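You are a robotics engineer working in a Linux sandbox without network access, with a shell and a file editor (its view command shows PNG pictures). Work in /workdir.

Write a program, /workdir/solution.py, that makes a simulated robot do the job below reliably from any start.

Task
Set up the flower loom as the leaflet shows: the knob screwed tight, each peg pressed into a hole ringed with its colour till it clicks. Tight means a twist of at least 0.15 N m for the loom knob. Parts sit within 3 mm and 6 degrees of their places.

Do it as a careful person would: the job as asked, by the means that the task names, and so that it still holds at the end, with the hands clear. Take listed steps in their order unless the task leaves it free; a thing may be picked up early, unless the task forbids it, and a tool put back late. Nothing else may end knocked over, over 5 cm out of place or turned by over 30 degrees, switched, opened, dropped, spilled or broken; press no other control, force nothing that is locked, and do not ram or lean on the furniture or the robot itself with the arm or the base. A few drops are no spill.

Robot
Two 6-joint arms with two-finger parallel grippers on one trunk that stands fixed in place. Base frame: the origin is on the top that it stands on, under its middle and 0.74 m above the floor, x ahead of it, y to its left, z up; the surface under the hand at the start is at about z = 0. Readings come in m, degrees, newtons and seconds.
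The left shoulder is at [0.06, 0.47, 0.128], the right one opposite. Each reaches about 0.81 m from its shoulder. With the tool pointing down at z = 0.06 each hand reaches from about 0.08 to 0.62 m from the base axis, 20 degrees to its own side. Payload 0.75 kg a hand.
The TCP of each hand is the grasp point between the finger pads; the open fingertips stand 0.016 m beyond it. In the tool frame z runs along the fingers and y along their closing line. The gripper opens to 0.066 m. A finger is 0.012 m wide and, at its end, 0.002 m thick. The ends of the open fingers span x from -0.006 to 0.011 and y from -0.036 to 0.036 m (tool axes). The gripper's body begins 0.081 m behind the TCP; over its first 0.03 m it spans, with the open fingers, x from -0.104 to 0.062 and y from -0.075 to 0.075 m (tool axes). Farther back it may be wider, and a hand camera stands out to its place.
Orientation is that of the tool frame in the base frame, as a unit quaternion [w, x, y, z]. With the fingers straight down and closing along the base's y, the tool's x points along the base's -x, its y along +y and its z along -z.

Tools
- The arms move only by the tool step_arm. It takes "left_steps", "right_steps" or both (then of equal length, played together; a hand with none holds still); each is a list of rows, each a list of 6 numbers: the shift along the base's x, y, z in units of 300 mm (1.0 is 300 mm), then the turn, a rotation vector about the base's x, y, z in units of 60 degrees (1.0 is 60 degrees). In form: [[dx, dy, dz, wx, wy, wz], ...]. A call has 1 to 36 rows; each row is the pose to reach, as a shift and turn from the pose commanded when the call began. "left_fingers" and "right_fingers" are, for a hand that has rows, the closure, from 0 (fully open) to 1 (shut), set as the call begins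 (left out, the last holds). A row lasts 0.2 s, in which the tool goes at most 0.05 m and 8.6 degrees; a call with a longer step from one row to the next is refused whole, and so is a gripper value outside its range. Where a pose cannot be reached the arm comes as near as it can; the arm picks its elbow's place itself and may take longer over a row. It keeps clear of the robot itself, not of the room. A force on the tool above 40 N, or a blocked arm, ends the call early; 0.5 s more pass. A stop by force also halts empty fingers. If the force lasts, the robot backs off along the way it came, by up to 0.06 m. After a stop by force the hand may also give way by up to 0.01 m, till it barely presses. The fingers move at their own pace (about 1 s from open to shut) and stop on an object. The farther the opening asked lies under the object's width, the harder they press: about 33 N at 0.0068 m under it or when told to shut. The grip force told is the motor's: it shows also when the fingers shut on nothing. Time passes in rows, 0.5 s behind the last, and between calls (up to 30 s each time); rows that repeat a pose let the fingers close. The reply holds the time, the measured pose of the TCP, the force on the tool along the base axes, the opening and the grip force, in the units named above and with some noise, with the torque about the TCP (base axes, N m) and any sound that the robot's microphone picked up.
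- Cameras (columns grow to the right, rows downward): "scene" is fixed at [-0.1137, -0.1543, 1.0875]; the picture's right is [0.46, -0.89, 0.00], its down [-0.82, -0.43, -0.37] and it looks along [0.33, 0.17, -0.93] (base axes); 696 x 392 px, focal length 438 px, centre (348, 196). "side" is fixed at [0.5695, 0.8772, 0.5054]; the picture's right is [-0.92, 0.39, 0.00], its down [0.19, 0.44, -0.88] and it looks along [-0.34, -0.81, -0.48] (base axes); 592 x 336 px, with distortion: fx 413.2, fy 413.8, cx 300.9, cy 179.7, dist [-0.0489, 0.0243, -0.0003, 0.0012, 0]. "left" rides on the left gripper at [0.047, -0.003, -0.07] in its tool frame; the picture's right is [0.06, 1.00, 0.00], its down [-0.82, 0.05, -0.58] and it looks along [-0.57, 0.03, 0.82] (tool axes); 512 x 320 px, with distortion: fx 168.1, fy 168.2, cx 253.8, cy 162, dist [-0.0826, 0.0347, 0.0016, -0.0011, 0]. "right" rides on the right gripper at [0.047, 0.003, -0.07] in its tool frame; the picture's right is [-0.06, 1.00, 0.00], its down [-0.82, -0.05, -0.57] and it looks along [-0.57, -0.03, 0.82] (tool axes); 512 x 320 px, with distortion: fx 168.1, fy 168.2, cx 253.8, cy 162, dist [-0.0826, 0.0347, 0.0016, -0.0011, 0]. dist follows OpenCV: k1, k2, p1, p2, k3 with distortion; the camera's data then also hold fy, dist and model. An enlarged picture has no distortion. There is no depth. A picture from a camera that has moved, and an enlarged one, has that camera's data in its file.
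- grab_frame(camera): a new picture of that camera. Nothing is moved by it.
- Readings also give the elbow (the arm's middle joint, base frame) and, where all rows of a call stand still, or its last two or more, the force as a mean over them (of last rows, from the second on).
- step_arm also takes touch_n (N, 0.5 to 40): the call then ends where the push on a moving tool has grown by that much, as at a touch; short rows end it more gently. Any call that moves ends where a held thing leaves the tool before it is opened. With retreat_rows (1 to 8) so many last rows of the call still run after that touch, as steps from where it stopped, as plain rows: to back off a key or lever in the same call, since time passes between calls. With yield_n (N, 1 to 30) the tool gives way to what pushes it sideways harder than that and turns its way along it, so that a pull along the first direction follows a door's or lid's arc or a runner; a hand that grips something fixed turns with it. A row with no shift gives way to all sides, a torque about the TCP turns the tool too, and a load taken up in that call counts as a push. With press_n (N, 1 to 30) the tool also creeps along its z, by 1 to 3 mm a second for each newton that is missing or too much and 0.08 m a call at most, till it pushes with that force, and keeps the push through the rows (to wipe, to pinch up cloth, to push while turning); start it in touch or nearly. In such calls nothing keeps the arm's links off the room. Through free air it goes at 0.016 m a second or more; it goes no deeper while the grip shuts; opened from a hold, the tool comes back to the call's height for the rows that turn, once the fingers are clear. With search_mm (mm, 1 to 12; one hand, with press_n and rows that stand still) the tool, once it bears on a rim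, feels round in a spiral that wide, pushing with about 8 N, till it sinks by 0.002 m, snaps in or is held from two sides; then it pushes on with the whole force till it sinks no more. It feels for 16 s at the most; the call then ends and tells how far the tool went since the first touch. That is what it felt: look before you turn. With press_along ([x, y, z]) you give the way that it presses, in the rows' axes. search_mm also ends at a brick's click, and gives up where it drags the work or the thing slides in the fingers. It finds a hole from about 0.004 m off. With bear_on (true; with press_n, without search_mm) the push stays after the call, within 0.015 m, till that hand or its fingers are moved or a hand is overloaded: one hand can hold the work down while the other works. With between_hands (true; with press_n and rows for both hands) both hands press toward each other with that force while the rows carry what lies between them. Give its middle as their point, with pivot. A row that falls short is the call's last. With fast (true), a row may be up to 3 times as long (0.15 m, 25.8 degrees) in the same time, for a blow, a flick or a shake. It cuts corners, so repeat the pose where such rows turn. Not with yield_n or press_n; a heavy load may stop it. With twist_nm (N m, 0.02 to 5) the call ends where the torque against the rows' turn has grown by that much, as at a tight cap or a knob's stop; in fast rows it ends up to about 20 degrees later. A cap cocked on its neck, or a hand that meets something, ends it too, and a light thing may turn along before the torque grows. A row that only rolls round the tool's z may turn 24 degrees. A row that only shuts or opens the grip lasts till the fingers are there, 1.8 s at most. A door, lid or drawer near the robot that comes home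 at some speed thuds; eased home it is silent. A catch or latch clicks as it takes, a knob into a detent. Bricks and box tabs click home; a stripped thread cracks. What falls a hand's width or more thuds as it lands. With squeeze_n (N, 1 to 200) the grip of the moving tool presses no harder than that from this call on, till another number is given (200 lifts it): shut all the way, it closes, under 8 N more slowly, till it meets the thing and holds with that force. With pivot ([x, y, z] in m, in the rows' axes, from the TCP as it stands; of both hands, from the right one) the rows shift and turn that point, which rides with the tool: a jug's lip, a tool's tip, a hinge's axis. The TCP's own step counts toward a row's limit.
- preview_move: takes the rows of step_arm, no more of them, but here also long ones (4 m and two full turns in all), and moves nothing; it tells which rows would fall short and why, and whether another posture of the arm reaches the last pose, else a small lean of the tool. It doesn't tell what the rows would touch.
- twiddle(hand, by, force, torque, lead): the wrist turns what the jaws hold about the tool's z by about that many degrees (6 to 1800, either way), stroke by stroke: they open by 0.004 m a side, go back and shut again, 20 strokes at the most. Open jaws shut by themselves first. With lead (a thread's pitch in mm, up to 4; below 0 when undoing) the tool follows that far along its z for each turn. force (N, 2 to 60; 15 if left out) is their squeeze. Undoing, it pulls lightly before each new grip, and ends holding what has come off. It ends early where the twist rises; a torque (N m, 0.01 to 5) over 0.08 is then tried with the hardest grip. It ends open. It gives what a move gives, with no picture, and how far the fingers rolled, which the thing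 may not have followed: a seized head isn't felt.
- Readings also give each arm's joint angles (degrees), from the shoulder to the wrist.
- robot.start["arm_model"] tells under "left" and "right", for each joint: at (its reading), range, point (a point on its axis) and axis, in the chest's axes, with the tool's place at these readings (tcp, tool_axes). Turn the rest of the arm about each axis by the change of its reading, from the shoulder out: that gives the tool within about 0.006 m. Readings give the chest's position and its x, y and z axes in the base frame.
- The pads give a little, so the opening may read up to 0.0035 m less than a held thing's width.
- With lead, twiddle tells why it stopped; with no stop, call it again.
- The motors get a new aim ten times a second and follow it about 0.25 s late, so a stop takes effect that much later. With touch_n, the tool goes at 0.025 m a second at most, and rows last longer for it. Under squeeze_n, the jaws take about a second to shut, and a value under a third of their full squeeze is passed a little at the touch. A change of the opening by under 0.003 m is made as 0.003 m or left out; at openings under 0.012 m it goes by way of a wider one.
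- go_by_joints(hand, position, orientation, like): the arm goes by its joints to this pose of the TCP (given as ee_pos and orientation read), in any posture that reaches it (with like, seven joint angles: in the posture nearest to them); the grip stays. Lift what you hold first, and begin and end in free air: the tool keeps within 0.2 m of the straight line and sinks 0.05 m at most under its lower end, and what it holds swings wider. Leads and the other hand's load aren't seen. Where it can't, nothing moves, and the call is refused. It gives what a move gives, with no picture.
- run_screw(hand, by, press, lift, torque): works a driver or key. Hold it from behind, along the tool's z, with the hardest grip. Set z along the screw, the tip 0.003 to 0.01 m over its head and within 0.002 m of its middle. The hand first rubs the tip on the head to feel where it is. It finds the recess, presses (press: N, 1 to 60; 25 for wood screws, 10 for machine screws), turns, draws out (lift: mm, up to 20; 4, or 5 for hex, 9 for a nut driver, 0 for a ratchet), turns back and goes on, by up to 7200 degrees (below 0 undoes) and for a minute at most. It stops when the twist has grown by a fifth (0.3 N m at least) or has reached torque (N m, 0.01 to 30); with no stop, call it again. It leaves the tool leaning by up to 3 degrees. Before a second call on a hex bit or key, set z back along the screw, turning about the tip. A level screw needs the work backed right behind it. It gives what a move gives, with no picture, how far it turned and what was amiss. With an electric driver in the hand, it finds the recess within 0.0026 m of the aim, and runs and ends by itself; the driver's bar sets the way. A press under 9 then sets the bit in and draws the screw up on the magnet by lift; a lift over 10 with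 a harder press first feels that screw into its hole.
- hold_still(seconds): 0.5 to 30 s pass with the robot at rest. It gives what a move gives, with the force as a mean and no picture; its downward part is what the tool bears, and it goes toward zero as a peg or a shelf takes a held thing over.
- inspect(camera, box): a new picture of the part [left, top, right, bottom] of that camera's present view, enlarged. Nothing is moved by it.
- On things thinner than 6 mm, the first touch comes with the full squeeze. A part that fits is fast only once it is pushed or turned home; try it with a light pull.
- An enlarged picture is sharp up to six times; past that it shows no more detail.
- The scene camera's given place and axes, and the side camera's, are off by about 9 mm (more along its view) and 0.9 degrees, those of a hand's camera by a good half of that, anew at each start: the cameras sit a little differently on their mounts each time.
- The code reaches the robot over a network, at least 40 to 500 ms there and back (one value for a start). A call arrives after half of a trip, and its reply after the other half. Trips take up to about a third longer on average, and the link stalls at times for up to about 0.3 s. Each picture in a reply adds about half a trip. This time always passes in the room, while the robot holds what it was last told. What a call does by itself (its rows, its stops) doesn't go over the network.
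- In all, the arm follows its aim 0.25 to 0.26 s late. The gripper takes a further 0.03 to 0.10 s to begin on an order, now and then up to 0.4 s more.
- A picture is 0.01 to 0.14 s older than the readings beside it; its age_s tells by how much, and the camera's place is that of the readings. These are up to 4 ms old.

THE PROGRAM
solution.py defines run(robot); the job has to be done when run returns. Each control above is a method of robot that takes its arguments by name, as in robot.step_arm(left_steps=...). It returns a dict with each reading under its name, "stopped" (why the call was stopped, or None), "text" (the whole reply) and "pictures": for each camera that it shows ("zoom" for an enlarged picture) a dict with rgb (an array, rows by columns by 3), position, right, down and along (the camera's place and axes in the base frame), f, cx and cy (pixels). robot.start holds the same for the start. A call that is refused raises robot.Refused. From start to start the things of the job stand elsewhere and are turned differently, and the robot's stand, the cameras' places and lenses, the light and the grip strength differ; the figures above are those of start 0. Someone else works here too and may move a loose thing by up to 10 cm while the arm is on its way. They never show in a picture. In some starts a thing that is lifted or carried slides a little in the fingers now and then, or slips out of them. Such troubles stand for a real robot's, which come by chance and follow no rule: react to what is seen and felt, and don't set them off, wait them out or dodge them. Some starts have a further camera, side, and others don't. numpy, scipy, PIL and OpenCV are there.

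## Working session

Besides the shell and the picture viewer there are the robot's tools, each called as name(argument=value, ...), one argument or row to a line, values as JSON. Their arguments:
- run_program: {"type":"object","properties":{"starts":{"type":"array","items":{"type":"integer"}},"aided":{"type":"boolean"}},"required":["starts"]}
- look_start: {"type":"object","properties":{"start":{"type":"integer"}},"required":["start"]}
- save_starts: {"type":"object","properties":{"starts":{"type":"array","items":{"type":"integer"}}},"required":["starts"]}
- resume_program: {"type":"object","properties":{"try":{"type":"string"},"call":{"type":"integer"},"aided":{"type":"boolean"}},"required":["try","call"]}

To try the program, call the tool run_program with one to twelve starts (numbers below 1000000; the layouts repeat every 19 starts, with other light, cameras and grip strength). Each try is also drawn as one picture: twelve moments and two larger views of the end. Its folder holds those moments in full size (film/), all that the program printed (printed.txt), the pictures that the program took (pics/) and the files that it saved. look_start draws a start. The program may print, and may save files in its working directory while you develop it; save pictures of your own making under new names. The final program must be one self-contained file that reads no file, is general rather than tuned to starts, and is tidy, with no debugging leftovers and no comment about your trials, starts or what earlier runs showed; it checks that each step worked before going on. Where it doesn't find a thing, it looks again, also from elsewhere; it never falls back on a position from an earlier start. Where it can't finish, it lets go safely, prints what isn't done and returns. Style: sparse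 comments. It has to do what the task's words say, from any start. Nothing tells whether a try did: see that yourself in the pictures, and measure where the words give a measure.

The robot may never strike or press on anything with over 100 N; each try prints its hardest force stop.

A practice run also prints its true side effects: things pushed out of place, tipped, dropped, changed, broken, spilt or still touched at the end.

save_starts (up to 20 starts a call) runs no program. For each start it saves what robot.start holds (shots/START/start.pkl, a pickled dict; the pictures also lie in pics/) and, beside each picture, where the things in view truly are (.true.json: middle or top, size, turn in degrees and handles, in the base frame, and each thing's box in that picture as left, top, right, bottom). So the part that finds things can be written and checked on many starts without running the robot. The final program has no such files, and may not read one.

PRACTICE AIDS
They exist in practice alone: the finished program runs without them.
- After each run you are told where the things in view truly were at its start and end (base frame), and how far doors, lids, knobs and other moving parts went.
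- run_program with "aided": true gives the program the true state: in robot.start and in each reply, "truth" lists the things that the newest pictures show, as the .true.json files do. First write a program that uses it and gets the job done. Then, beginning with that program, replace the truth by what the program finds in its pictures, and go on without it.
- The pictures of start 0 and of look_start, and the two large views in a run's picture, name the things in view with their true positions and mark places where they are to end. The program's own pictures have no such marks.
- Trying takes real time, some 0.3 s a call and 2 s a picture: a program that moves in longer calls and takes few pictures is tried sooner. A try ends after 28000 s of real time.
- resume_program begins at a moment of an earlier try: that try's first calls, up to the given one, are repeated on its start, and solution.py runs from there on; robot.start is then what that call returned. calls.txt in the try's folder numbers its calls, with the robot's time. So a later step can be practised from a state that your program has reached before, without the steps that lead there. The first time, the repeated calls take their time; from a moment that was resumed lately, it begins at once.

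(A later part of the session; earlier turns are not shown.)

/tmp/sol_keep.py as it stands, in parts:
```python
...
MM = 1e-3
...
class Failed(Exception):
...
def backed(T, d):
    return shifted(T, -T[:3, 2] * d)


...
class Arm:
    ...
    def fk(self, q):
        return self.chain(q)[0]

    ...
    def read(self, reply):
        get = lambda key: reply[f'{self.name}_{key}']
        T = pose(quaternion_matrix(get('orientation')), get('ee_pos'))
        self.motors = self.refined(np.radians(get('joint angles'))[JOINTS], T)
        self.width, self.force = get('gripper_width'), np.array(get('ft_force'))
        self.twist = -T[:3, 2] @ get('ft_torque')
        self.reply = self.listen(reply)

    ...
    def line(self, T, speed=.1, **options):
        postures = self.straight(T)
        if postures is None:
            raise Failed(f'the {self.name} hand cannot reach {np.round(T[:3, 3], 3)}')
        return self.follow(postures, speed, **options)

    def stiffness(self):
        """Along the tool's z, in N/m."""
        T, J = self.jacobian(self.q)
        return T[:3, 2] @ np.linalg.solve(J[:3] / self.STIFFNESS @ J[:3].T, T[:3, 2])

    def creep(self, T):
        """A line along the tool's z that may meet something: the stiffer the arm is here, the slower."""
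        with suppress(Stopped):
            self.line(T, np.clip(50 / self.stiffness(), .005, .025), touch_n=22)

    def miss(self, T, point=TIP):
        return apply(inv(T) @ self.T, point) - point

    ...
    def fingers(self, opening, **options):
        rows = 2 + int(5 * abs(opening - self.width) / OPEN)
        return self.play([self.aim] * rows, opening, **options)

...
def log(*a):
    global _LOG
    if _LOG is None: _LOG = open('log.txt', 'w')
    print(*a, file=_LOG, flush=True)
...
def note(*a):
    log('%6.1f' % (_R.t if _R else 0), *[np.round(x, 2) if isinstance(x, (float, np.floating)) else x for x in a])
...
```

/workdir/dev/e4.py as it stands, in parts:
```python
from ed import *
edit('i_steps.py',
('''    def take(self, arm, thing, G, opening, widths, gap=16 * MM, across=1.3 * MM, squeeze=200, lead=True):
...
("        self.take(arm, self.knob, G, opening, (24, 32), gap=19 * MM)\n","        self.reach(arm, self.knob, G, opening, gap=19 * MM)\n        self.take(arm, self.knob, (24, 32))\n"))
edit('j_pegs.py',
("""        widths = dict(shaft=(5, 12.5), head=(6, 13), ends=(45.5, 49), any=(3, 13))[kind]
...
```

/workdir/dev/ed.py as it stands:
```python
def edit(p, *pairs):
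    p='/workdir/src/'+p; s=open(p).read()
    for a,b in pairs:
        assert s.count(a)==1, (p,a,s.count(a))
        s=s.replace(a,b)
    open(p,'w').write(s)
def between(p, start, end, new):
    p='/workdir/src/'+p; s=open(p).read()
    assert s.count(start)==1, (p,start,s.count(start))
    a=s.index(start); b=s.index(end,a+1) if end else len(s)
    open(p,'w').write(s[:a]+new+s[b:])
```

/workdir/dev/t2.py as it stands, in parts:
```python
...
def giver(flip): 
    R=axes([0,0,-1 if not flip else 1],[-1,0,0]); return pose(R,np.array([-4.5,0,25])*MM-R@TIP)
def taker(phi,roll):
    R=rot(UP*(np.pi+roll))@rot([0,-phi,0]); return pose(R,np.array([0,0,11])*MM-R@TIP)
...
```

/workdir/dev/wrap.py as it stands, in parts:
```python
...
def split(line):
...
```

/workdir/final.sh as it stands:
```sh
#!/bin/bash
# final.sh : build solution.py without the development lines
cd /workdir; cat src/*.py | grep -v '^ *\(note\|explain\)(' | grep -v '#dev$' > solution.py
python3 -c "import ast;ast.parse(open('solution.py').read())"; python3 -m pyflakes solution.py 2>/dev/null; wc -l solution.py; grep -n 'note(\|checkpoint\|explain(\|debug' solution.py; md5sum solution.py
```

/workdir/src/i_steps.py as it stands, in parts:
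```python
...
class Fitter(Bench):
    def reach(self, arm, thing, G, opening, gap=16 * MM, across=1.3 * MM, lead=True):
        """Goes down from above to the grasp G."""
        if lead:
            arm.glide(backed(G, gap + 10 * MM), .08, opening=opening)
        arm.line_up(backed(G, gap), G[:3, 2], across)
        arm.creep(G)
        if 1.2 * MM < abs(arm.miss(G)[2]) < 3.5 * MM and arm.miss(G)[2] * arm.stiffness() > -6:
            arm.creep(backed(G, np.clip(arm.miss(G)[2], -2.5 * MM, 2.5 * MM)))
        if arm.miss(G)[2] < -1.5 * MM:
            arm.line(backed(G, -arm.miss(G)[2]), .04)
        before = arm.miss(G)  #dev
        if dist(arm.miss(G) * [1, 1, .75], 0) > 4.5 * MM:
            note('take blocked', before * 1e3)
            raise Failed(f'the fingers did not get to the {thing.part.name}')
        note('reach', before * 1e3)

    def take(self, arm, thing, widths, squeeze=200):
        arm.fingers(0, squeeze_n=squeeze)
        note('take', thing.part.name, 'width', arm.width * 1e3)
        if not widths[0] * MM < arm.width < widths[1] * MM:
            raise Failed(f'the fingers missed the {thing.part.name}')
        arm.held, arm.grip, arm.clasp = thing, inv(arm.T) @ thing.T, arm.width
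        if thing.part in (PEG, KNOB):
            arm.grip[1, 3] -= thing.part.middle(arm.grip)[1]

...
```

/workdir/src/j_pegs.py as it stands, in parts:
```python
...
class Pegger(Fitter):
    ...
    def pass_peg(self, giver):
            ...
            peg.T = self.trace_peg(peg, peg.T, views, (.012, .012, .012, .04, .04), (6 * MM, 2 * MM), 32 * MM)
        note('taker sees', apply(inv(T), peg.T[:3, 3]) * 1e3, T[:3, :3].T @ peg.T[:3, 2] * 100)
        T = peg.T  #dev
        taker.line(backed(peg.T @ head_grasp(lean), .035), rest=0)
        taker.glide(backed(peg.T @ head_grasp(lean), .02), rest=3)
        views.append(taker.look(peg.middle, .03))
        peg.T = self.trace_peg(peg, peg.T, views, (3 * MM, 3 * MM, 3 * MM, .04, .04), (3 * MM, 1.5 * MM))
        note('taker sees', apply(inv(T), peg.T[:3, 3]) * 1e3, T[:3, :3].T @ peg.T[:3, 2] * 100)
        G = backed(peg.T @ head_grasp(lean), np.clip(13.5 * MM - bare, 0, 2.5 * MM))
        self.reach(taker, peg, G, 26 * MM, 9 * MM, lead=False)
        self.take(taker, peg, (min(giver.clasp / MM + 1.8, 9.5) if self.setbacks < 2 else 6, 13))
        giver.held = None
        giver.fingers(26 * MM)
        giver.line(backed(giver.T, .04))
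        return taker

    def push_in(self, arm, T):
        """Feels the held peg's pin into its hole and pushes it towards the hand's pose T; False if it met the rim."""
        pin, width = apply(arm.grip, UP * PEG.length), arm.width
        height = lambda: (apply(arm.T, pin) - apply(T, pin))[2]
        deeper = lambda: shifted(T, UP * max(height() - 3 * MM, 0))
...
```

View /workdir/v/a.png

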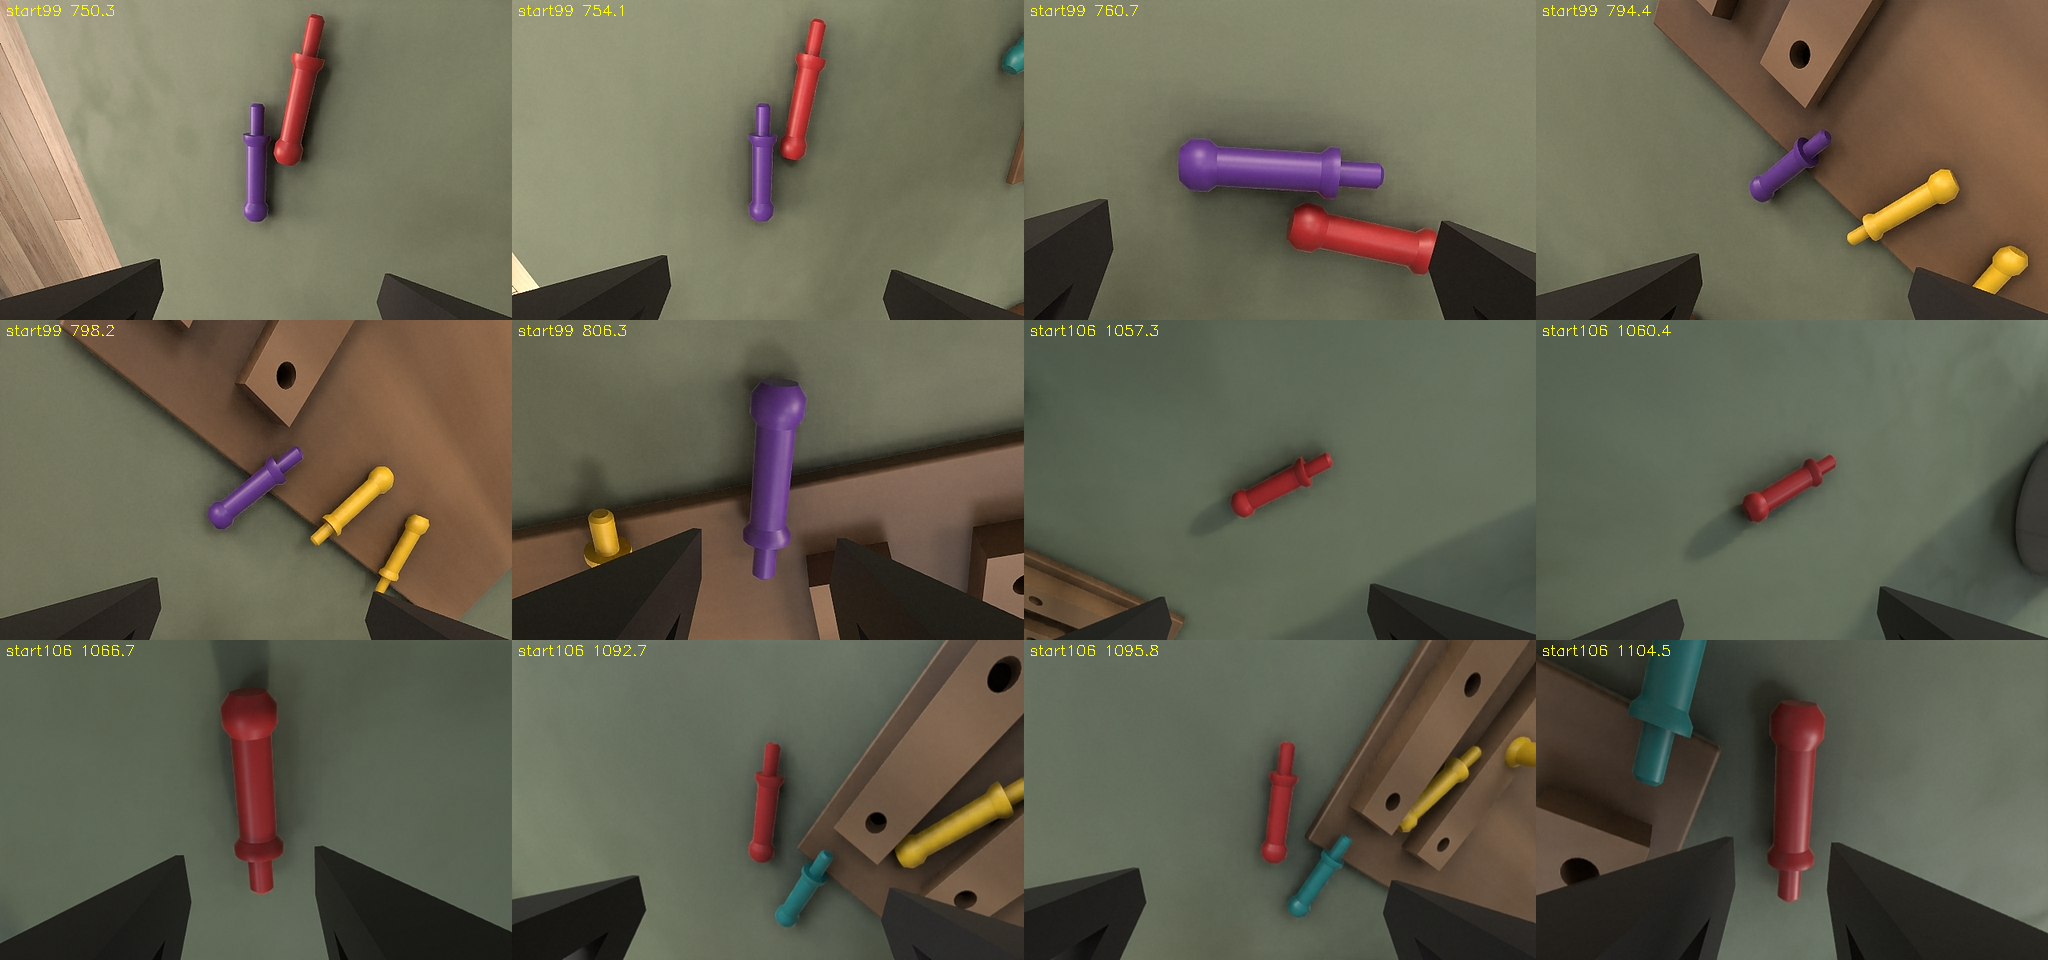

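```bash
cd /workdir && ls -d runs/05[0-8]_* | tr '\n' ' '; echo; L=$(ls runs/05[0-8]_*/log.txt); cat $L | grep -c ' reach '; cat $L | grep -c 'STOPPED'; grep -h -A3 'STOPPED' $L | cut -c1-200 | head -90; python3 - <<'E'
import glob,re,numpy as np
z=[];bare=[]
for f in glob.glob('/workdir/runs/05[0-8]_*/log.txt'):
    L=open(f).read().splitlines()
    for i,l in enumerate(L):
        if 'taker sees' in l and 'peg in hand' in L[i-1]:
            v=[np.array(x.split(),float) for x in re.findall(r'\[([^\]]*)\]',L[i-1])]
            h,a=v[2],v[3]/100
            b=(np.array([11.5,0,0])-h)@a+4.5
            nxt=[m for m in L[i+1:i+9] if 'peg in hand' in m]
            if nxt:
                w=[np.array(x.split(),float) for x in re.findall(r'\[([^\]]*)\]',nxt[0])]
                bare.append((b,*w[0],*w[2]))
bare=np.array(bare); print(len(bare)); np.set_printoptions(precision=1,suppress=True)
print(np.percentile(bare,[0,2,10,25,50,75,90,98,100],axis=0))
E
```

```text
runs/050_start48 runs/050_start51 runs/050_start55 runs/050_start57 runs/050_start62 runs/050_start66 runs/051_start62 runs/052_start62 runs/053_start39 runs/053_start40 runs/053_start41 runs/053_start42 runs/053_start44 runs/053_start45 runs/054_start40 runs/055_start68 runs/055_start69 runs/055_start71 runs/055_start72 runs/055_start73 runs/055_start84 runs/056_start67 runs/056_start70 runs/056_start74 runs/056_start75 runs/056_start76 runs/056_start77 runs/057_start77 runs/058_start77 
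1
17
 903.2 STOPPED step_arm stopped in row 8 (right hand): the force on the tool changed by as much as was asked; the commanded pose now lies on the row's line, as far along as the tool got
 906.4 take peg [-0.9  2.1 -3. ] width 7.5 [-1.   2.5 -3.4]
 914.6 peg in hand right [24.5  0.  13.7] [-100.    -0.     0.8] -> [24.8  0.2 11.3] [-100.    -0.4    2.3] across 0.76
 920.6 taker sees [-2.9  1.3 -2.4] [-4.2  0.1 99.9]
--
 648.3 STOPPED step_arm stopped in row 32 (left hand): the held thing left the tool; the commanded pose is now the measured one
 661.6    trace 12 [ 9 12  0 12  5 12 12  0 11 12 11 12 12 12 12 12]
 661.6 follow [ 5.  -1.3  0.   0.1  0.1 -1.4]
 669.2    trace 10 [ 7 12  0 12  0 12 12  0 12 12  0 12 12 12 12  4]
--
 215.1 STOPPED step_arm stopped in row 14 (left hand): the held thing left the tool; the commanded pose is now the measured one
 215.1 FAILED Stopped('the left arm was stopped: stopped in row 14 (left hand): the held thing left the tool; the commanded pose is now the measured one')
 216.2 FAILED Lost('the ring slipped out of the left hand')
 223.5 STEP look round
--
 548.4 STOPPED step_arm stopped in row 32 (right hand): the held thing left the tool; the commanded pose is now the measured one
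 562.1    trace 12 [ 5  4 12 12 12 12  7 12 12 11 12 10 12 12 12 12]
 562.1 follow [ 0.4  3.9 -0.1 -0.   0.1 -0.3]
 567.6    trace 8 [ 2  0 12  4 12 12  0 12 12  6  9  5 10 12 12 12]
--
1228.7 STOPPED step_arm stopped in row 22 (left hand): the arm was blocked (hand on something outside); the commanded pose is now the measured one
1228.7 FAILED Stopped('the left arm was stopped: stopped in row 22 (left hand): the arm was blocked (hand on something outside); the commanded pose is now the measured one')
1247.3   released [ 0.7 -1.2 -0.3] heard: snap
1257.0 STEP press in red peg 1
--
1309.7 STOPPED step_arm stopped in row 5 (left hand): the force on the tool changed by as much as was asked; the commanded pose now lies on the row's line, as far along as the tool got
1311.3 take blocked [ -1.6  -0.2 -15.7]
1311.3 FAILED Failed('the fingers did not get to the peg')
1317.4 STEP press in red peg 1
--
1653.5 STOPPED step_arm stopped in row 5 (left hand): the force on the tool changed by as much as was asked; the commanded pose now lies on the row's line, as far along as the tool got
1655.1 take blocked [ -1.7  -0.7 -19.2]
1655.1 FAILED Failed('the fingers did not get to the peg')
1667.2 STEP press in red peg 4
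--
1688.1 STOPPED step_arm stopped in row 6 (left hand): the force on the tool changed by as much as was asked; the commanded pose now lies on the row's line, as far along as the tool got
1689.6 take blocked [ -1.6  -0.2 -18.4]
1689.6 FAILED Failed('the fingers did not get to the peg')
1695.6 STEP press in red peg 4
--
1740.7 STOPPED step_arm stopped in row 6 (left hand): the force on the tool changed by as much as was asked; the commanded pose now lies on the row's line, as far along as the tool got
1742.3 take blocked [ -4.2  -0.6 -13.9]
1742.3 FAILED Failed('the fingers did not get to the peg')
1742.3 END cpu 133.27 MB 376
--
 690.0 STOPPED step_arm stopped in row 32 (right hand): the held thing left the tool; the commanded pose is now the measured one
 703.3    trace 13 [ 6  3  2  6  6  7  7  4 12 12 12 12 12 12  7 12]
 703.3 follow [ 0.2  3.2  0.3  0.3 -0.1 -0.5]
 708.5    trace 9 [ 6  0  0  5  3  9 10  0 12 12 12 12  6  9  5 11]
--
1632.2 STOPPED step_arm stopped in row 25 (left hand): the held thing left the tool; the commanded pose is now the measured one
1632.2 FAILED Stopped('the left arm was stopped: stopped in row 25 (left hand): the held thing left the tool; the commanded pose is now the measured one')
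1633.4 FAILED Failed('the peg slipped out of the left hand')
1646.2 STEP press in yellow peg 3
--
 548.3 STOPPED step_arm stopped in row 30 (right hand): the held thing left the tool; the commanded pose is now the measured one
 561.8    trace 13 [ 6  6 12 12 12 12 10 12 12 10 12 10 12 12 12 12]
 561.8 follow [-1.9  8.4  0.2 -0.  -0.  -1.4]
 567.3    trace 9 [ 2  0 12  6 12 12  4 12 12  6 10  5 12 12 12 12]
--
 598.2 STOPPED step_arm stopped in row 32 (left hand): the held thing left the tool; the commanded pose is now the measured one
 612.4    trace 11 [ 0 12  4 12 12  0  9 12 12 10 12 12 10 12 12 12]
 612.4 follow [ 2.2 -1.   0.1  0.1  0.1 -0.2]
 617.7    trace 9 [ 0 11  0 12 11  0  6 12 12  0 12 12  0 12 12 12]
--
 606.0 STOPPED step_arm stopped in row 32 (right hand): the held thing left the tool; the commanded pose is now the measured one
 620.6    trace 12 [ 8  0 12 12  0 12  0 12 12 10 12 12 12 12 12 12]
 620.6 follow [-0.3  4.5 -0.3 -0.1 -0.  -0.3]
 627.0    trace 10 [ 6  0 12 12  0 11  0 12 12  0 12 11  4 12 12 12]
--
1141.0 STOPPED step_arm stopped in row 8 (left hand): the force on the tool changed by as much as was asked; the commanded pose now lies on the row's line, as far along as the tool got
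1142.2 take blocked [-0.1  0.7 -6.7]
1142.2 FAILED Failed('the fingers did not get to the peg')
1149.9 STEP press in red peg 3
--
1024.5 STOPPED step_arm stopped in row 20 (left hand): the arm was blocked (hand on something outside); the commanded pose is now the measured one
1024.5 FAILED Stopped('the left arm was stopped: stopped in row 20 (left hand): the arm was blocked (hand on something outside); the commanded pose is now the measured one')
1029.5 STEP press in red peg 1
1032.6 STOPPED step_arm stopped in row 5 (left hand): the arm was blocked (hand on something outside); the commanded pose is now the measured one
1032.6 FAILED Stopped('the left arm was stopped: stopped in row 5 (left hand): the arm was blocked (hand on something outside); the commanded pose is now the measured one')
1040.0 STEP press in red peg 1
1047.3 pegs red [ 319.3 -176.5   10. ] [ 63.   75.1 -20. ] before 1
366
[[11.1  0.1 -0.1  5.5 -0.6 -0.5  4.2]
 [13.4  1.6 -0.1  6.2  0.4 -0.4  5.4]
 [15.1  2.5 -0.1  6.6  1.4 -0.2  6.1]
 [16.1  3.   0.   6.9  2.3 -0.1  6.8]
 [16.7  3.5  0.   7.2  3.3  0.1  7.6]
 [17.2  4.1  0.   7.5  4.1  0.4  8.6]
 [17.8  4.8  0.1  7.9  4.8  0.6  9.4]
 [20.   6.1  0.1  8.4  6.1  1.  11.3]
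 [23.7  6.7  0.1  9.5  8.9  1.3 13.7]]
```

```bash
cd /workdir/dev && python3 - <<'E'
from ed import *
edit('j_pegs.py',
("np.clip(13.5 * MM - bare, 0, 2.5 * MM)","np.clip(15.5 * MM - bare, 0, 2.5 * MM)"),
("""        giver.fingers(26 * MM)
        giver.line(backed(giver.T, .04))
""","""        giver.fingers(26 * MM)
        if giver.width < 20 * MM:
            giver.held, taker.held = peg, None
            giver.fingers(0)
            taker.fingers(26 * MM)
            raise Failed('the fingertips of the two hands overlapped')
        giver.line(backed(giver.T, .04))
"""),
("""        self.reach(taker, peg, G, 26 * MM, 9 * MM, lead=False)
""","""        note('bare', bare * 1e3)
        self.reach(taker, peg, G, 26 * MM, 9 * MM, lead=False)
"""))
edit('i_steps.py',
("""        arm.creep(G)
        if 1.2""","""        free = arm.force
        arm.creep(G)
        note('  crept', arm.miss(G) * 1e3, (free - arm.force) @ G[:3, 2], arm.stiffness() / 1e3)
        if 1.2"""),
("""        if arm.miss(G)[2] < -1.5 * MM:
            arm.line(backed(G, -arm.miss(G)[2]), .04)
""","""        push = (free - arm.force) @ G[:3, 2]
        if arm.miss(G)[2] < -1.5 * MM:
            arm.line(backed(G, -arm.miss(G)[2]), .04)
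        elif push > 10:
            arm.line(backed(arm.fk(arm.goal), min((push - 4) / arm.stiffness(), 3 * MM)), .04)
"""),
("note('reach', before * 1e3)","note('reach', before * 1e3, 'push', push, (free - arm.force) @ G[:3, 2])"),
("note('take', thing.part.name, 'width', arm.width * 1e3)","note('take', thing.part.name, 'width', arm.width * 1e3, arm.force)"))
E
cd /workdir && sed -n 52,92p src/i_steps.py; ./build.sh dbg
```

```text
        arm.fingers(opening)
        note('  released', apply(inv(T) @ arm.T, TIP) * 1e3 - TIP * 1e3, arm.heard)
        arm.line(backed(T, rise))

    def free_spots(self, arm):
        """Places on the table or a tray with nothing near them, the nearest first."""
        patch = np.vstack([polar(r, np.arange(12) * np.pi / 6, 3 * MM) for r in (8 * MM, 20 * MM, 32 * MM, 42 * MM)])
        blocks = self.obstacles()
        spots = np.array(list(itertools.product(np.arange(.06, .5, .02), np.arange(.1, .46, .02) * arm.side, (0, 6 * MM))))
        for spot in sorted(spots, key=lambda spot: dist(spot, arm.T[:3, 3])):
            gaps = np.min([block.gaps(spot + patch) for block in blocks], 0)
            if .24 < dist(spot[:2], arm.shoulder[:2]) < .5 and gaps.min() > 0 and gaps.max() < 6 * MM:
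                yield spot

    def lay_down(self, arm, lean):
        """Lets the held thing go on a free spot, with the hand leaning by that much."""
        blocks = self.obstacles()
        for spot, swing in itertools.product(itertools.islice(self.free_spots(arm), 25), (0, 60, -60, 120, -120, 180)):
            T = pose(rot(UP * (np.arctan2(*(spot - arm.shoulder)[1::-1]) + swing * DEG)) @ DOWN @ rot([0, lean, 0]))
            balls = np.vstack([hand_at(T, arm.width), arm.held.balls(T @ arm.grip)])
            lowest = (balls[:, 2] - balls[:, 3]).min()
            T = shifted(T, spot - arm.held.part.middle(T @ arm.grip) * [1, 1, 0] + UP * (MM - lowest))
            if (arm.ik(T) is not None and arm.ik(backed(T, .04), 2 * DEG) is not None
                    and clearance(hand_at(T, arm.width)[HAND[:, 3] > .01], blocks) > 3 * MM
                    and self.fits(arm, shifted(T, UP * .04), .015, blocks) is not None):
                self.move(arm, shifted(T, UP * .04))
                arm.glide(shifted(T, UP * .012))
                arm.line(T, .03)
                return self.release(arm, min(arm.width + 14 * MM, OPEN))
        raise Failed(f'there is no free spot for the {arm.held.part.name}')

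    def lower_wheel(self, arm, seat, entry):
        """Lowers the held wheel step by step into its seat. It meets the base at height `entry`."""
        height = lambda: (arm.T @ arm.grip - seat)[2, 3]
        for aside in GROPING[:7]:
            over = lambda level: shifted(seat, rot(UP * yaw_of(arm.T)) @ aside + UP * level) @ inv(arm.grip)
            arm.line_up(over(entry + 4 * MM), -UP, MM, arm.grip[:3, 3])
            for level in np.linspace(entry - 5 * MM, -4 * MM, round(entry / (4 * MM)) + 1):
                arm.line(over(level), .03)
                note('  set_on', level * 1e3, (arm.T @ arm.grip - seat)[:3, 3] * 1e3, arm.force, arm.heard)
                if height() > max(level, 2 * MM) + 3 * MM:
2496 solution.py
```

run_program(
  starts=[100,106,99,50021,101,97],
)

```text
start 100: the program ran to its end; ended at 2198 s after 1014 calls; force stops 0; side effects: none; picture: runs/069_start100/film.png
truly, at the start (base frame, m): loom base middle [0.341, -0.008, 0.035], turned 62.0 degrees; loom ring middle [0.41, 0.351, 0.013], turned -2.0 degrees; loom disc middle [0.375, -0.25, 0.021], turned 97.0 degrees; loom knob middle [0.416, -0.401, 0.014], turned -75.0 degrees; loom peg middle [0.155, -0.195, 0.006], turned 119.0 degrees; loom peg middle [0.249, 0.279, 0.024], turned -88.0 degrees; loom peg middle [0.115, 0.351, 0.006], turned 8.0 degrees; loom peg middle [0.479, -0.262, 0.012], turned -111.0 degrees; loom peg middle [0.27, 0.207, 0.006], turned 172.0 degrees; loom peg middle [0.303, -0.348, 0.012], turned 179.0 degrees; loom peg middle [0.267, -0.217, 0.012], turned -10.0 degrees; loom peg middle [0.267, 0.396, 0.012], turned -9.0 degrees; loom peg middle [0.159, 0.239, 0.006], turned -24.0 degrees; loom peg middle [0.242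, -0.183, 0.01], turned -165.0 degrees; loom peg middle [0.291, 0.415, 0.012], turned -125.0 degrees; loom peg middle [0.092, -0.283, 0.006], turned -77.0 degrees
truly, at the end (base frame, m): loom base middle [0.344, -0.001, 0.035], turned 61.0 degrees; loom ring middle [0.343, -0.001, 0.035], turned -29.0 degrees; loom disc middle [0.344, -0.001, 0.043], turned 151.0 degrees; loom knob middle [0.344, -0.001, 0.068], turned 50.0 degrees; loom peg middle [0.379, 0.065, 0.055], turned -59.0 degrees; loom peg middle [0.364, -0.073, 0.055], turned -49.0 degrees; loom peg middle [0.409, -0.037, 0.055], turned 85.0 degrees; loom peg middle [0.322, 0.071, 0.055], turned -20.0 degrees; loom peg middle [0.307, -0.067, 0.055], turned 46.0 degrees; loom peg middle [0.415, 0.02, 0.055], turned -40.0 degrees; loom peg middle [0.277, 0.035, 0.055], turned -98.0 degrees; loom peg middle [0.271, -0.022, 0.055], turned 52.0 degrees; loom peg middle [0.386, -0.006, 0.055], turned 45.0 degrees; loom peg middle [0.317, 0.032, 0.055], turned -96.0 degrees; loom peg middle [0.339, -0.044, 0.055], turned 68.0 degrees; loom peg middle [0.377, 0.026, 0.055], turned -53.0 degrees
The loom is set up.

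start 106: the program ran to its end; ended at 1785 s after 920 calls; force stops 0; side effects: none; picture: runs/069_start106/film.png
truly, at the start (base frame, m): loom base middle [0.341, 0.028, 0.035], turned 58.0 degrees; loom ring middle [0.488, 0.385, 0.012], turned -12.0 degrees; loom disc middle [0.407, -0.198, 0.021], turned 25.0 degrees; loom knob middle [0.448, -0.365, 0.016], turned -109.0 degrees; loom peg middle [0.143, -0.308, 0.006], turned -76.0 degrees; loom peg middle [0.284, 0.296, 0.032], turned -90.0 degrees; loom peg middle [0.235, 0.203, 0.01], turned -135.0 degrees; loom peg middle [0.312, -0.201, 0.012], turned 6.0 degrees; loom peg middle [0.194, 0.418, 0.006], turned -4.0 degrees; loom peg middle [0.277, -0.39, 0.012], turned 81.0 degrees; loom peg middle [0.224, -0.417, 0.006], turned 68.0 degrees; loom peg middle [0.263, 0.265, 0.012], turned -17.0 degrees; loom peg middle [0.178, 0.304, 0.006], turned 64.0 degrees; loom peg middle [0.149, -0.373, 0.006], turned -159.0 degrees; loom peg middle [0.323, 0.492, 0.006], turned -100.0 degrees; loom peg middle [0.109, -0.18, 0.006], turned 150.0 degrees
truly, at the end (base frame, m): loom base middle [0.337, 0.039, 0.035], turned 55.0 degrees; loom ring middle [0.337, 0.039, 0.035], turned -35.0 degrees; loom disc middle [0.337, 0.039, 0.043], turned 55.0 degrees; loom knob middle [0.337, 0.039, 0.068], turned -70.0 degrees; loom peg middle [0.275, 0.082, 0.055], turned -56.0 degrees; loom peg middle [0.323, 0.113, 0.055], turned 36.0 degrees; loom peg middle [0.295, -0.023, 0.055], turned 74.0 degrees; loom peg middle [0.411, 0.053, 0.055], turned -80.0 degrees; loom peg middle [0.399, -0.003, 0.055], turned -108.0 degrees; loom peg middle [0.263, 0.025, 0.055], turned -53.0 degrees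; loom peg middle [0.38, 0.101, 0.055], turned -15.0 degrees; loom peg middle [0.351, -0.035, 0.055], turned 45.0 degrees; loom peg middle [0.295, 0.048, 0.055], turned 53.0 degrees; loom peg middle [0.373, 0.062, 0.055], turned -91.0 degrees; loom peg middle [0.328, -0.003, 0.055], turned -86.0 degrees; loom peg middle [0.361, 0.003, 0.055], turned -48.0 degrees
The loom is set up.

start 99: the program ran to its end; ended at 2170 s after 970 calls; force stops 0; side effects: none; picture: runs/069_start99/film.png
truly, at the start (base frame, m): loom base middle [0.321, -0.025, 0.035], turned -85.0 degrees; loom ring middle [0.366, 0.355, 0.013], turned 68.0 degrees; loom disc middle [0.358, -0.229, 0.021], turned -4.0 degrees; loom knob middle [0.303, -0.452, 0.014], turned 152.0 degrees; loom peg middle [0.129, -0.219, 0.006], turned -129.0 degrees; loom peg middle [0.35, 0.215, 0.012], turned -162.0 degrees; loom peg middle [0.158, 0.28, 0.008], turned 144.0 degrees; loom peg middle [0.191, -0.191, 0.006], turned 114.0 degrees; loom peg middle [0.215, 0.296, 0.012], turned 6.0 degrees; loom peg middle [0.304, -0.372, 0.012], turned 117.0 degrees; loom peg middle [0.263, -0.419, 0.012], turned 38.0 degrees; loom peg middle [0.298, 0.215, 0.012], turned -14.0 degrees; loom peg middle [0.01, 0.249, 0.006], turned 168.0 degrees; loom peg middle [0.237, -0.457, 0.008], turned -133.0 degrees; loom peg middle [0.251, 0.195, 0.01], turned -52.0 degrees; loom peg middle [0.005, -0.302, 0.006], turned 105.0 degrees
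truly, at the end (base frame, m): loom base middle [0.317, -0.028, 0.035], turned -87.0 degrees; loom ring middle [0.316, -0.027, 0.035], turned 3.0 degrees; loom disc middle [0.316, -0.028, 0.043], turned 3.0 degrees; loom knob middle [0.317, -0.028, 0.068], turned -98.0 degrees; loom peg middle [0.391, -0.023, 0.055], turned -24.0 degrees; loom peg middle [0.372, -0.078, 0.055], turned 66.0 degrees; loom peg middle [0.241, -0.031, 0.055], turned 115.0 degrees; loom peg middle [0.366, 0.029, 0.055], turned -65.0 degrees; loom peg middle [0.32, -0.102, 0.055], turned 113.0 degrees; loom peg middle [0.261, 0.023, 0.055], turned -67.0 degrees; loom peg middle [0.313, 0.048, 0.055], turned -53.0 degrees; loom peg middle [0.266, -0.083, 0.055], turned 91.0 degrees; loom peg middle [0.355, -0.009, 0.055], turned 91.0 degrees; loom peg middle [0.331, 0.013, 0.055], turned -80.0 degrees; loom peg middle [0.335, -0.066, 0.055], turned 40.0 degrees; loom peg middle [0.302, -0.068, 0.055], turned -53.0 degrees
The loom is set up.

start 50021: the program ran to its end; ended at 2168 s after 994 calls; force stops 0; side effects: none; picture: runs/069_start50021/film.png
truly, at the start (base frame, m): loom base middle [0.337, 0.032, 0.035], turned -73.0 degrees; loom ring middle [0.418, 0.324, 0.013], turned -90.0 degrees; loom disc middle [0.404, -0.179, 0.021], turned 108.0 degrees; loom knob middle [0.437, -0.294, 0.016], turned -18.0 degrees; loom peg middle [0.06, -0.185, 0.006], turned 37.0 degrees; loom peg middle [0.429, 0.44, 0.008], turned 23.0 degrees; loom peg middle [0.184, 0.308, 0.006], turned 25.0 degrees; loom peg middle [0.321, -0.382, 0.011], turned -136.0 degrees; loom peg middle [0.299, 0.206, 0.008], turned -138.0 degrees; loom peg middle [0.33, -0.339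, 0.012], turned -72.0 degrees; loom peg middle [0.352, -0.387, 0.01], turned -13.0 degrees; loom peg middle [0.311, 0.373, 0.012], turned -7.0 degrees; loom peg middle [0.117, 0.24, 0.006], turned 174.0 degrees; loom peg middle [0.323, -0.288, 0.012], turned 145.0 degrees; loom peg middle [0.202, 0.365, 0.006], turned 99.0 degrees; loom peg middle [0.123, -0.181, 0.006], turned 49.0 degrees
truly, at the end (base frame, m): loom base middle [0.334, 0.034, 0.035], turned -74.0 degrees; loom ring middle [0.334, 0.034, 0.035], turned -164.0 degrees; loom disc middle [0.334, 0.034, 0.043], turned 106.0 degrees; loom knob middle [0.334, 0.034, 0.068], turned 9.0 degrees; loom peg middle [0.313, 0.106, 0.055], turned -57.0 degrees; loom peg middle [0.4, -0.002, 0.055], turned 39.0 degrees; loom peg middle [0.406, 0.055, 0.055], turned 50.0 degrees; loom peg middle [0.37, 0.1, 0.055], turned -38.0 degrees; loom peg middle [0.355, -0.038, 0.055], turned 45.0 degrees; loom peg middle [0.268, 0.07, 0.055], turned -71.0 degrees; loom peg middle [0.262, 0.013, 0.055], turned -99.0 degrees; loom peg middle [0.298, -0.032, 0.055], turned 52.0 degrees; loom peg middle [0.301, 0.007, 0.055], turned 62.0 degrees; loom peg middle [0.339, 0.076, 0.055], turned -42.0 degrees; loom peg middle [0.361, 0.0, 0.055], turned -156.0 degrees; loom peg middle [0.291, 0.038, 0.055], turned -75.0 degrees
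Could not put on the ring this time: the left arm was stopped: stopped in row 6 (left hand): the held thing left the tool; the commanded pose is now the measured one.
Could not clear the left hand this time: the ring slipped out of the left hand.
The loom is set up.

start 101: the program ran to its end; ended at 2130 s after 956 calls; force stops 0; side effects: none; picture: runs/069_start101/film.png
truly, at the start (base frame, m): loom base middle [0.241, -0.004, 0.035], turned 172.0 degrees; loom ring middle [0.449, 0.403, 0.013], turned 119.0 degrees; loom disc middle [0.445, -0.204, 0.021], turned 23.0 degrees; loom knob middle [0.463, -0.34, 0.016], turned -114.0 degrees; loom peg middle [0.105, -0.231, 0.006], turned -69.0 degrees; loom peg middle [0.208, 0.392, 0.006], turned 169.0 degrees; loom peg middle [0.117, 0.24, 0.006], turned -67.0 degrees; loom peg middle [0.342, -0.292, 0.012], turned 86.0 degrees; loom peg middle [0.378, 0.211, 0.01], turned -78.0 degrees; loom peg middle [0.391, -0.3, 0.012], turned 1.0 degrees; loom peg middle [0.328, -0.349, 0.012], turned 63.0 degrees; loom peg middle [0.363, 0.247, 0.012], turned -56.0 degrees; loom peg middle [0.224, 0.145, 0.006], turned 88.0 degrees; loom peg middle [0.393, -0.356, 0.012], turned 147.0 degrees; loom peg middle [0.312, 0.283, 0.012], turned 3.0 degrees; loom peg middle [0.173, -0.207, 0.006], turned 26.0 degrees
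truly, at the end (base frame, m): loom base middle [0.232, -0.018, 0.035], turned 169.0 degrees; loom ring middle [0.232, -0.018, 0.035], turned 79.0 degrees; loom disc middle [0.232, -0.018, 0.043], turned 79.0 degrees; loom knob middle [0.232, -0.018, 0.068], turned -65.0 degrees; loom peg middle [0.159, -0.004, 0.055], turned -116.0 degrees; loom peg middle [0.274, -0.081, 0.055], turned 24.0 degrees; loom peg middle [0.306, -0.033, 0.055], turned 114.0 degrees; loom peg middle [0.19, 0.044, 0.055], turned -104.0 degrees; loom peg middle [0.218, -0.092, 0.055], turned 65.0 degrees; loom peg middle [0.295, 0.024, 0.055], turned -44.0 degrees; loom peg middle [0.247, 0.055, 0.055], turned -79.0 degrees; loom peg middle [0.17, -0.06, 0.055], turned 88.0 degrees; loom peg middle [0.19, -0.027, 0.055], turned -47.0 degrees; loom peg middle [0.196, 0.005, 0.055], turned -86.0 degrees; loom peg middle [0.241, -0.06, 0.055], turned 64.0 degrees; loom peg middle [0.256, 0.018, 0.055], turned -55.0 degrees
The loom is set up.

start 97: the program ran to its end; ended at 2022 s after 978 calls; force stops 0; side effects: none; picture: runs/069_start97/film.png
truly, at the start (base frame, m): loom base middle [0.314, -0.023, 0.035], turned 109.0 degrees; loom ring middle [0.413, 0.27, 0.013], turned -90.0 degrees; loom disc middle [0.448, -0.255, 0.021], turned 125.0 degrees; loom knob middle [0.337, -0.34, 0.016], turned 47.0 degrees; loom peg middle [0.197, -0.293, 0.006], turned -166.0 degrees; loom peg middle [0.419, 0.41, 0.006], turned -81.0 degrees; loom peg middle [0.211, 0.257, 0.006], turned 177.0 degrees; loom peg middle [0.224, -0.439, 0.011], turned -112.0 degrees; loom peg middle [0.249, 0.213, 0.024], turned -89.0 degrees; loom peg middle [0.351, -0.4,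 0.012], turned 48.0 degrees; loom peg middle [0.486, -0.422, 0.012], turned 48.0 degrees; loom peg middle [0.261, 0.254, 0.012], turned -171.0 degrees; loom peg middle [0.119, 0.16, 0.006], turned 90.0 degrees; loom peg middle [0.429, -0.452, 0.01], turned 31.0 degrees; loom peg middle [0.466, 0.157, 0.006], turned -178.0 degrees; loom peg middle [0.141, -0.305, 0.006], turned 106.0 degrees
truly, at the end (base frame, m): loom base middle [0.304, -0.043, 0.035], turned 108.0 degrees; loom ring middle [0.304, -0.043, 0.035], turned -162.0 degrees; loom disc middle [0.304, -0.043, 0.043], turned -162.0 degrees; loom knob middle [0.304, -0.043, 0.068], turned 30.0 degrees; loom peg middle [0.376, -0.02, 0.055], turned 90.0 degrees; loom peg middle [0.371, -0.078, 0.055], turned -48.0 degrees; loom peg middle [0.327, -0.115, 0.055], turned 64.0 degrees; loom peg middle [0.339, 0.023, 0.055], turned -112.0 degrees; loom peg middle [0.233, -0.066, 0.055], turned 7.0 degrees; loom peg middle [0.237, -0.009, 0.055], turned -61.0 degrees; loom peg middle [0.281, 0.028, 0.055], turned -97.0 degrees; loom peg middle [0.27, -0.11, 0.055], turned 0.0 degrees; loom peg middle [0.271, -0.071, 0.055], turned 6.0 degrees; loom peg middle [0.308, 0.0, 0.055], turned 145.0 degrees; loom peg middle [0.332, -0.076, 0.055], turned 43.0 degrees; loom peg middle [0.261, -0.039, 0.055], turned -68.0 degrees
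Could not press in yellow peg 1 this time: a peg lies badly in the fingers.
The loom is set up.
```

```bash
cd /workdir && cp dev/final_v2.py solution.py && python3 - <<'E'
import glob,re,numpy as np
np.set_printoptions(precision=1,suppress=True)
P=[];B=[]
for f in sorted(glob.glob('/workdir/runs/069_*/log.txt')):
    L=open(f).read().splitlines()
    for i,l in enumerate(L):
        if ' reach ' in l and 'push' in l:
            a,b=map(float,l.split('push')[1].split()); P.append((a,b))
            if a>8: print(f.split('/')[-2][4:],'|',' | '.join(x.strip() for x in L[i-2:i+3] if any(k in x for k in('crept','reach','take ','STOP','FAIL')))[:260])
        if ' bare ' in l:
            nxt=[m for m in L[i+1:i+9] if 'peg in hand' in m]
            w=[np.array(x.split(),float) for x in re.findall(r'\[([^\]]*)\]',nxt[0])]
            B.append((float(l.split()[-1]),w[2][2]))
print(len(P),np.percentile(P,[0,10,50,90,98,100],axis=0).T)
B=np.array(B); print(len(B),np.percentile(np.c_[B,B.sum(1)],[0,5,25,50,75,95,100],axis=0).T)
E
grep -h -B6 FAILED runs/069_start97/log.txt | cut -c1-220
```

```text
start100 | 1038.3   crept [ 0.9 -0.8 -2.4] 12.03 2.9 | 1039.7 reach [ 0.5 -0.6 -4.5] push 12.03 -6.31 | 1041.1 take peg width 7.3 [ 0.7 -0.3  0.1]
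start100 | 1211.2   crept [-1.2  0.6 -2.1] 13.7 3.3 | 1212.6 reach [-0.8  0.5 -2.4] push 13.7 -10.1 | 1214.5 take peg width 7.4 [ 0.2 -1.7  0.7]
start100 | 1503.3   crept [ 0.2  0.2 -1.3] 5.19 1.59 | 1504.8 reach [ 0.3  0.3 -1.2] push 8.18 8.18 | 1507.0 take peg width 7.7 [-1.3  0.4 11.5]
start100 | 1669.8   crept [-0.8  0.  -2.3] 10.26 2.93 | 1671.2 reach [-1.4  0.5 -3.4] push 10.26 -9.72 | 1674.0 take peg width 46.8 [ 1.2 -2.6 -0.7]
start106 | 735.5   crept [ 0.1  0.4 -1.3] 12.44 4.46 | 738.0 reach [ 0.7 -0.4 -2.5] push 19.75 -8.18 | 739.4 take peg width 7.7 [0.3 0.4 0. ]
start106 | 1343.2   crept [ 0.1 -1.8 -3.8] 16.19 2.95 | 1344.5 reach [-0.  -1.5 -4.7] push 16.19 -10.47 | 1345.9 take peg width 7.7 [-2.  -0.7 -0.4]
start50021 | 1063.0   crept [-1.  -0.5 -0.7] 8.06 4.66 | 1063.0 reach [-1.  -0.5 -0.7] push 8.06 8.06 | 1064.8 take peg width 7.9 [-3.5  3.4 15.8]
start50021 | 1389.9   crept [ 0.9 -0.2 -1.1] 9.55 4.06 | 1389.9 reach [ 0.9 -0.2 -1.1] push 9.55 9.55 | 1391.6 take peg width 7.6 [-0.2 -3.2  6. ]
start99 | 687.3   crept [-0.6 -0.6 -1.6] 7.56 1.06 | 690.4 reach [-1.6  0.4 -2.1] push 9.2 -9.46 | 692.2 take peg width 7.7 [ 5.6  1.8 -0.4]
start99 | 781.9   crept [ 0.3 -0.6 -1.3] 12.2 3.7 | 785.2 reach [-1.6 -0.4 -1.9] push 18.8 -11.6 | 788.1 take peg width 46.7 [0.9 0.8 0.5]
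start99 | 910.5   crept [ 0.6  0.  -2. ] 10.04 1.62 | 913.5 reach [ 0.5  0.3 -3.1] push 13.24 -6.89 | 915.5 take peg width 7.7 [ 2.9 -2.6 -0.9]
start99 | 999.1   crept [ 0.  -0.2 -2.2] 10.41 3.3 | 1000.7 reach [-0.3 -0.6 -3.5] push 10.41 -10.99 | 1002.6 take peg width 7.7 [ 0.  -2.8 -0.7]
start99 | 1151.2   crept [-0.2  1.  -1.5] 11.93 3.1 | 1154.2 reach [-0.8  0.1 -2.3] push 16.21 -8.15 | 1156.2 take peg width 7.5 [ 1.4 -0.3  0.8]
start99 | 1238.0   crept [-0.5  0.3 -1.1] 11.31 3.06 | 1239.5 reach [-0.1  0.9 -1.8] push 11.31 -11.11 | 1241.4 take peg width 7.8 [-0.2  3.2  0.7]
start99 | 1518.5   crept [ 0.2  0.3 -1.3] 5.06 4.62 | 1521.6 reach [ 0.3  0.3 -1.2] push 12.88 -9.46 | 1526.4 take peg width 46.7 [-1.7  5.1  2. ]
start99 | 1564.5   crept [-0.6 -1.1 -1.3] 10.32 2.55 | 1567.5 reach [ 0.1 -0.5 -3.8] push 12.62 -7.69 | 1569.2 take peg width 7.5 [ 5.7 -4.6  0.3]
start99 | 1655.6   crept [ 0.3 -0.6 -2.3] 16.79 5.43 | 1657.1 reach [ 0.8  0.3 -2.7] push 16.79 -10.11 | 1658.8 take peg width 7.5 [ 1.7 -5.6 -0.3]
223 [[ -9.6  -0.9   0.6   5.9  15.1  19.8]
 [-11.6  -1.6   0.4   3.2   6.6   9.6]]
93 [[11.3 14.9 16.  16.7 17.2 17.8 21.5]
 [ 4.8  5.7  6.8  7.6  8.2  9.  10.5]
 [21.2 21.8 23.2 24.2 25.  26.  28.7]]
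1611.4 plan yellow shaft 18.0 -0.21 [ 4.6  2.2 40.  -0.   8.7] tool z [-18.9  20.9 -95.9]
1621.0 hover [-0.3 -0.1  0. ] [-99.5   4.5  -9.3]
1630.4   crept [ 0.   0.5 -0.4] -0.69 3.8
1630.4 reach [ 0.   0.5 -0.4] push -0.69 -0.69
1631.9 take peg width 7.7 [ 3.4 -2.3  6.5]
1643.5 peg in hand right [19.4 -0.   6.2] [-96.6   0.2  25.7] -> [19.  -0.4  6.7] [-96.8   0.2  25.2] across 0.38
1643.5 FAILED Failed('a peg lies badly in the fingers')
```

```bash
cd /workdir && ./final.sh && cp solution.py dev/final_v3.py && awk 'length>128' solution.py | wc -l; diff dev/final_v2.py solution.py; grep -n "open(\|pickle\|import " solution.py
```

```text
2371 solution.py
1130:    def explain(batches, near, least):
1144:    doubted = [T for T in known if not explain([[T, PEG.at(PEG.middle(T), -T[:3, 2])]], left, .8)]
1163:        if not explain(batches + [peg_guesses(view, px, z) for z in levels[1:]], near, .4):
c35692cd730c3879b38884892c444dc3  solution.py
0
1511a1512
>         free = arm.force
1514a1516
>         push = (free - arm.force) @ G[:3, 2]
1516a1519,1520
>         elif push > 10:
>             arm.line(backed(arm.fk(arm.goal), min((push - 4) / arm.stiffness(), 3 * MM)), .04)
2122c2126
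<         G = backed(peg.T @ head_grasp(lean), np.clip(13.5 * MM - bare, 0, 2.5 * MM))
---
>         G = backed(peg.T @ head_grasp(lean), np.clip(15.5 * MM - bare, 0, 2.5 * MM))
2126a2131,2135
>         if giver.width < 20 * MM:
>             giver.held, taker.held = peg, None
>             giver.fingers(0)
>             taker.fingers(26 * MM)
>             raise Failed('the fingertips of the two hands overlapped')
2:import copy
3:import itertools
4:from collections import Counter, namedtuple
5:from contextlib import suppress
7:import cv2
8:import numpy as np
9:from numpy.linalg import inv
10:from scipy import ndimage
11:from scipy.optimize import least_squares, minimize
12:from scipy.spatial.distance import cdist
```

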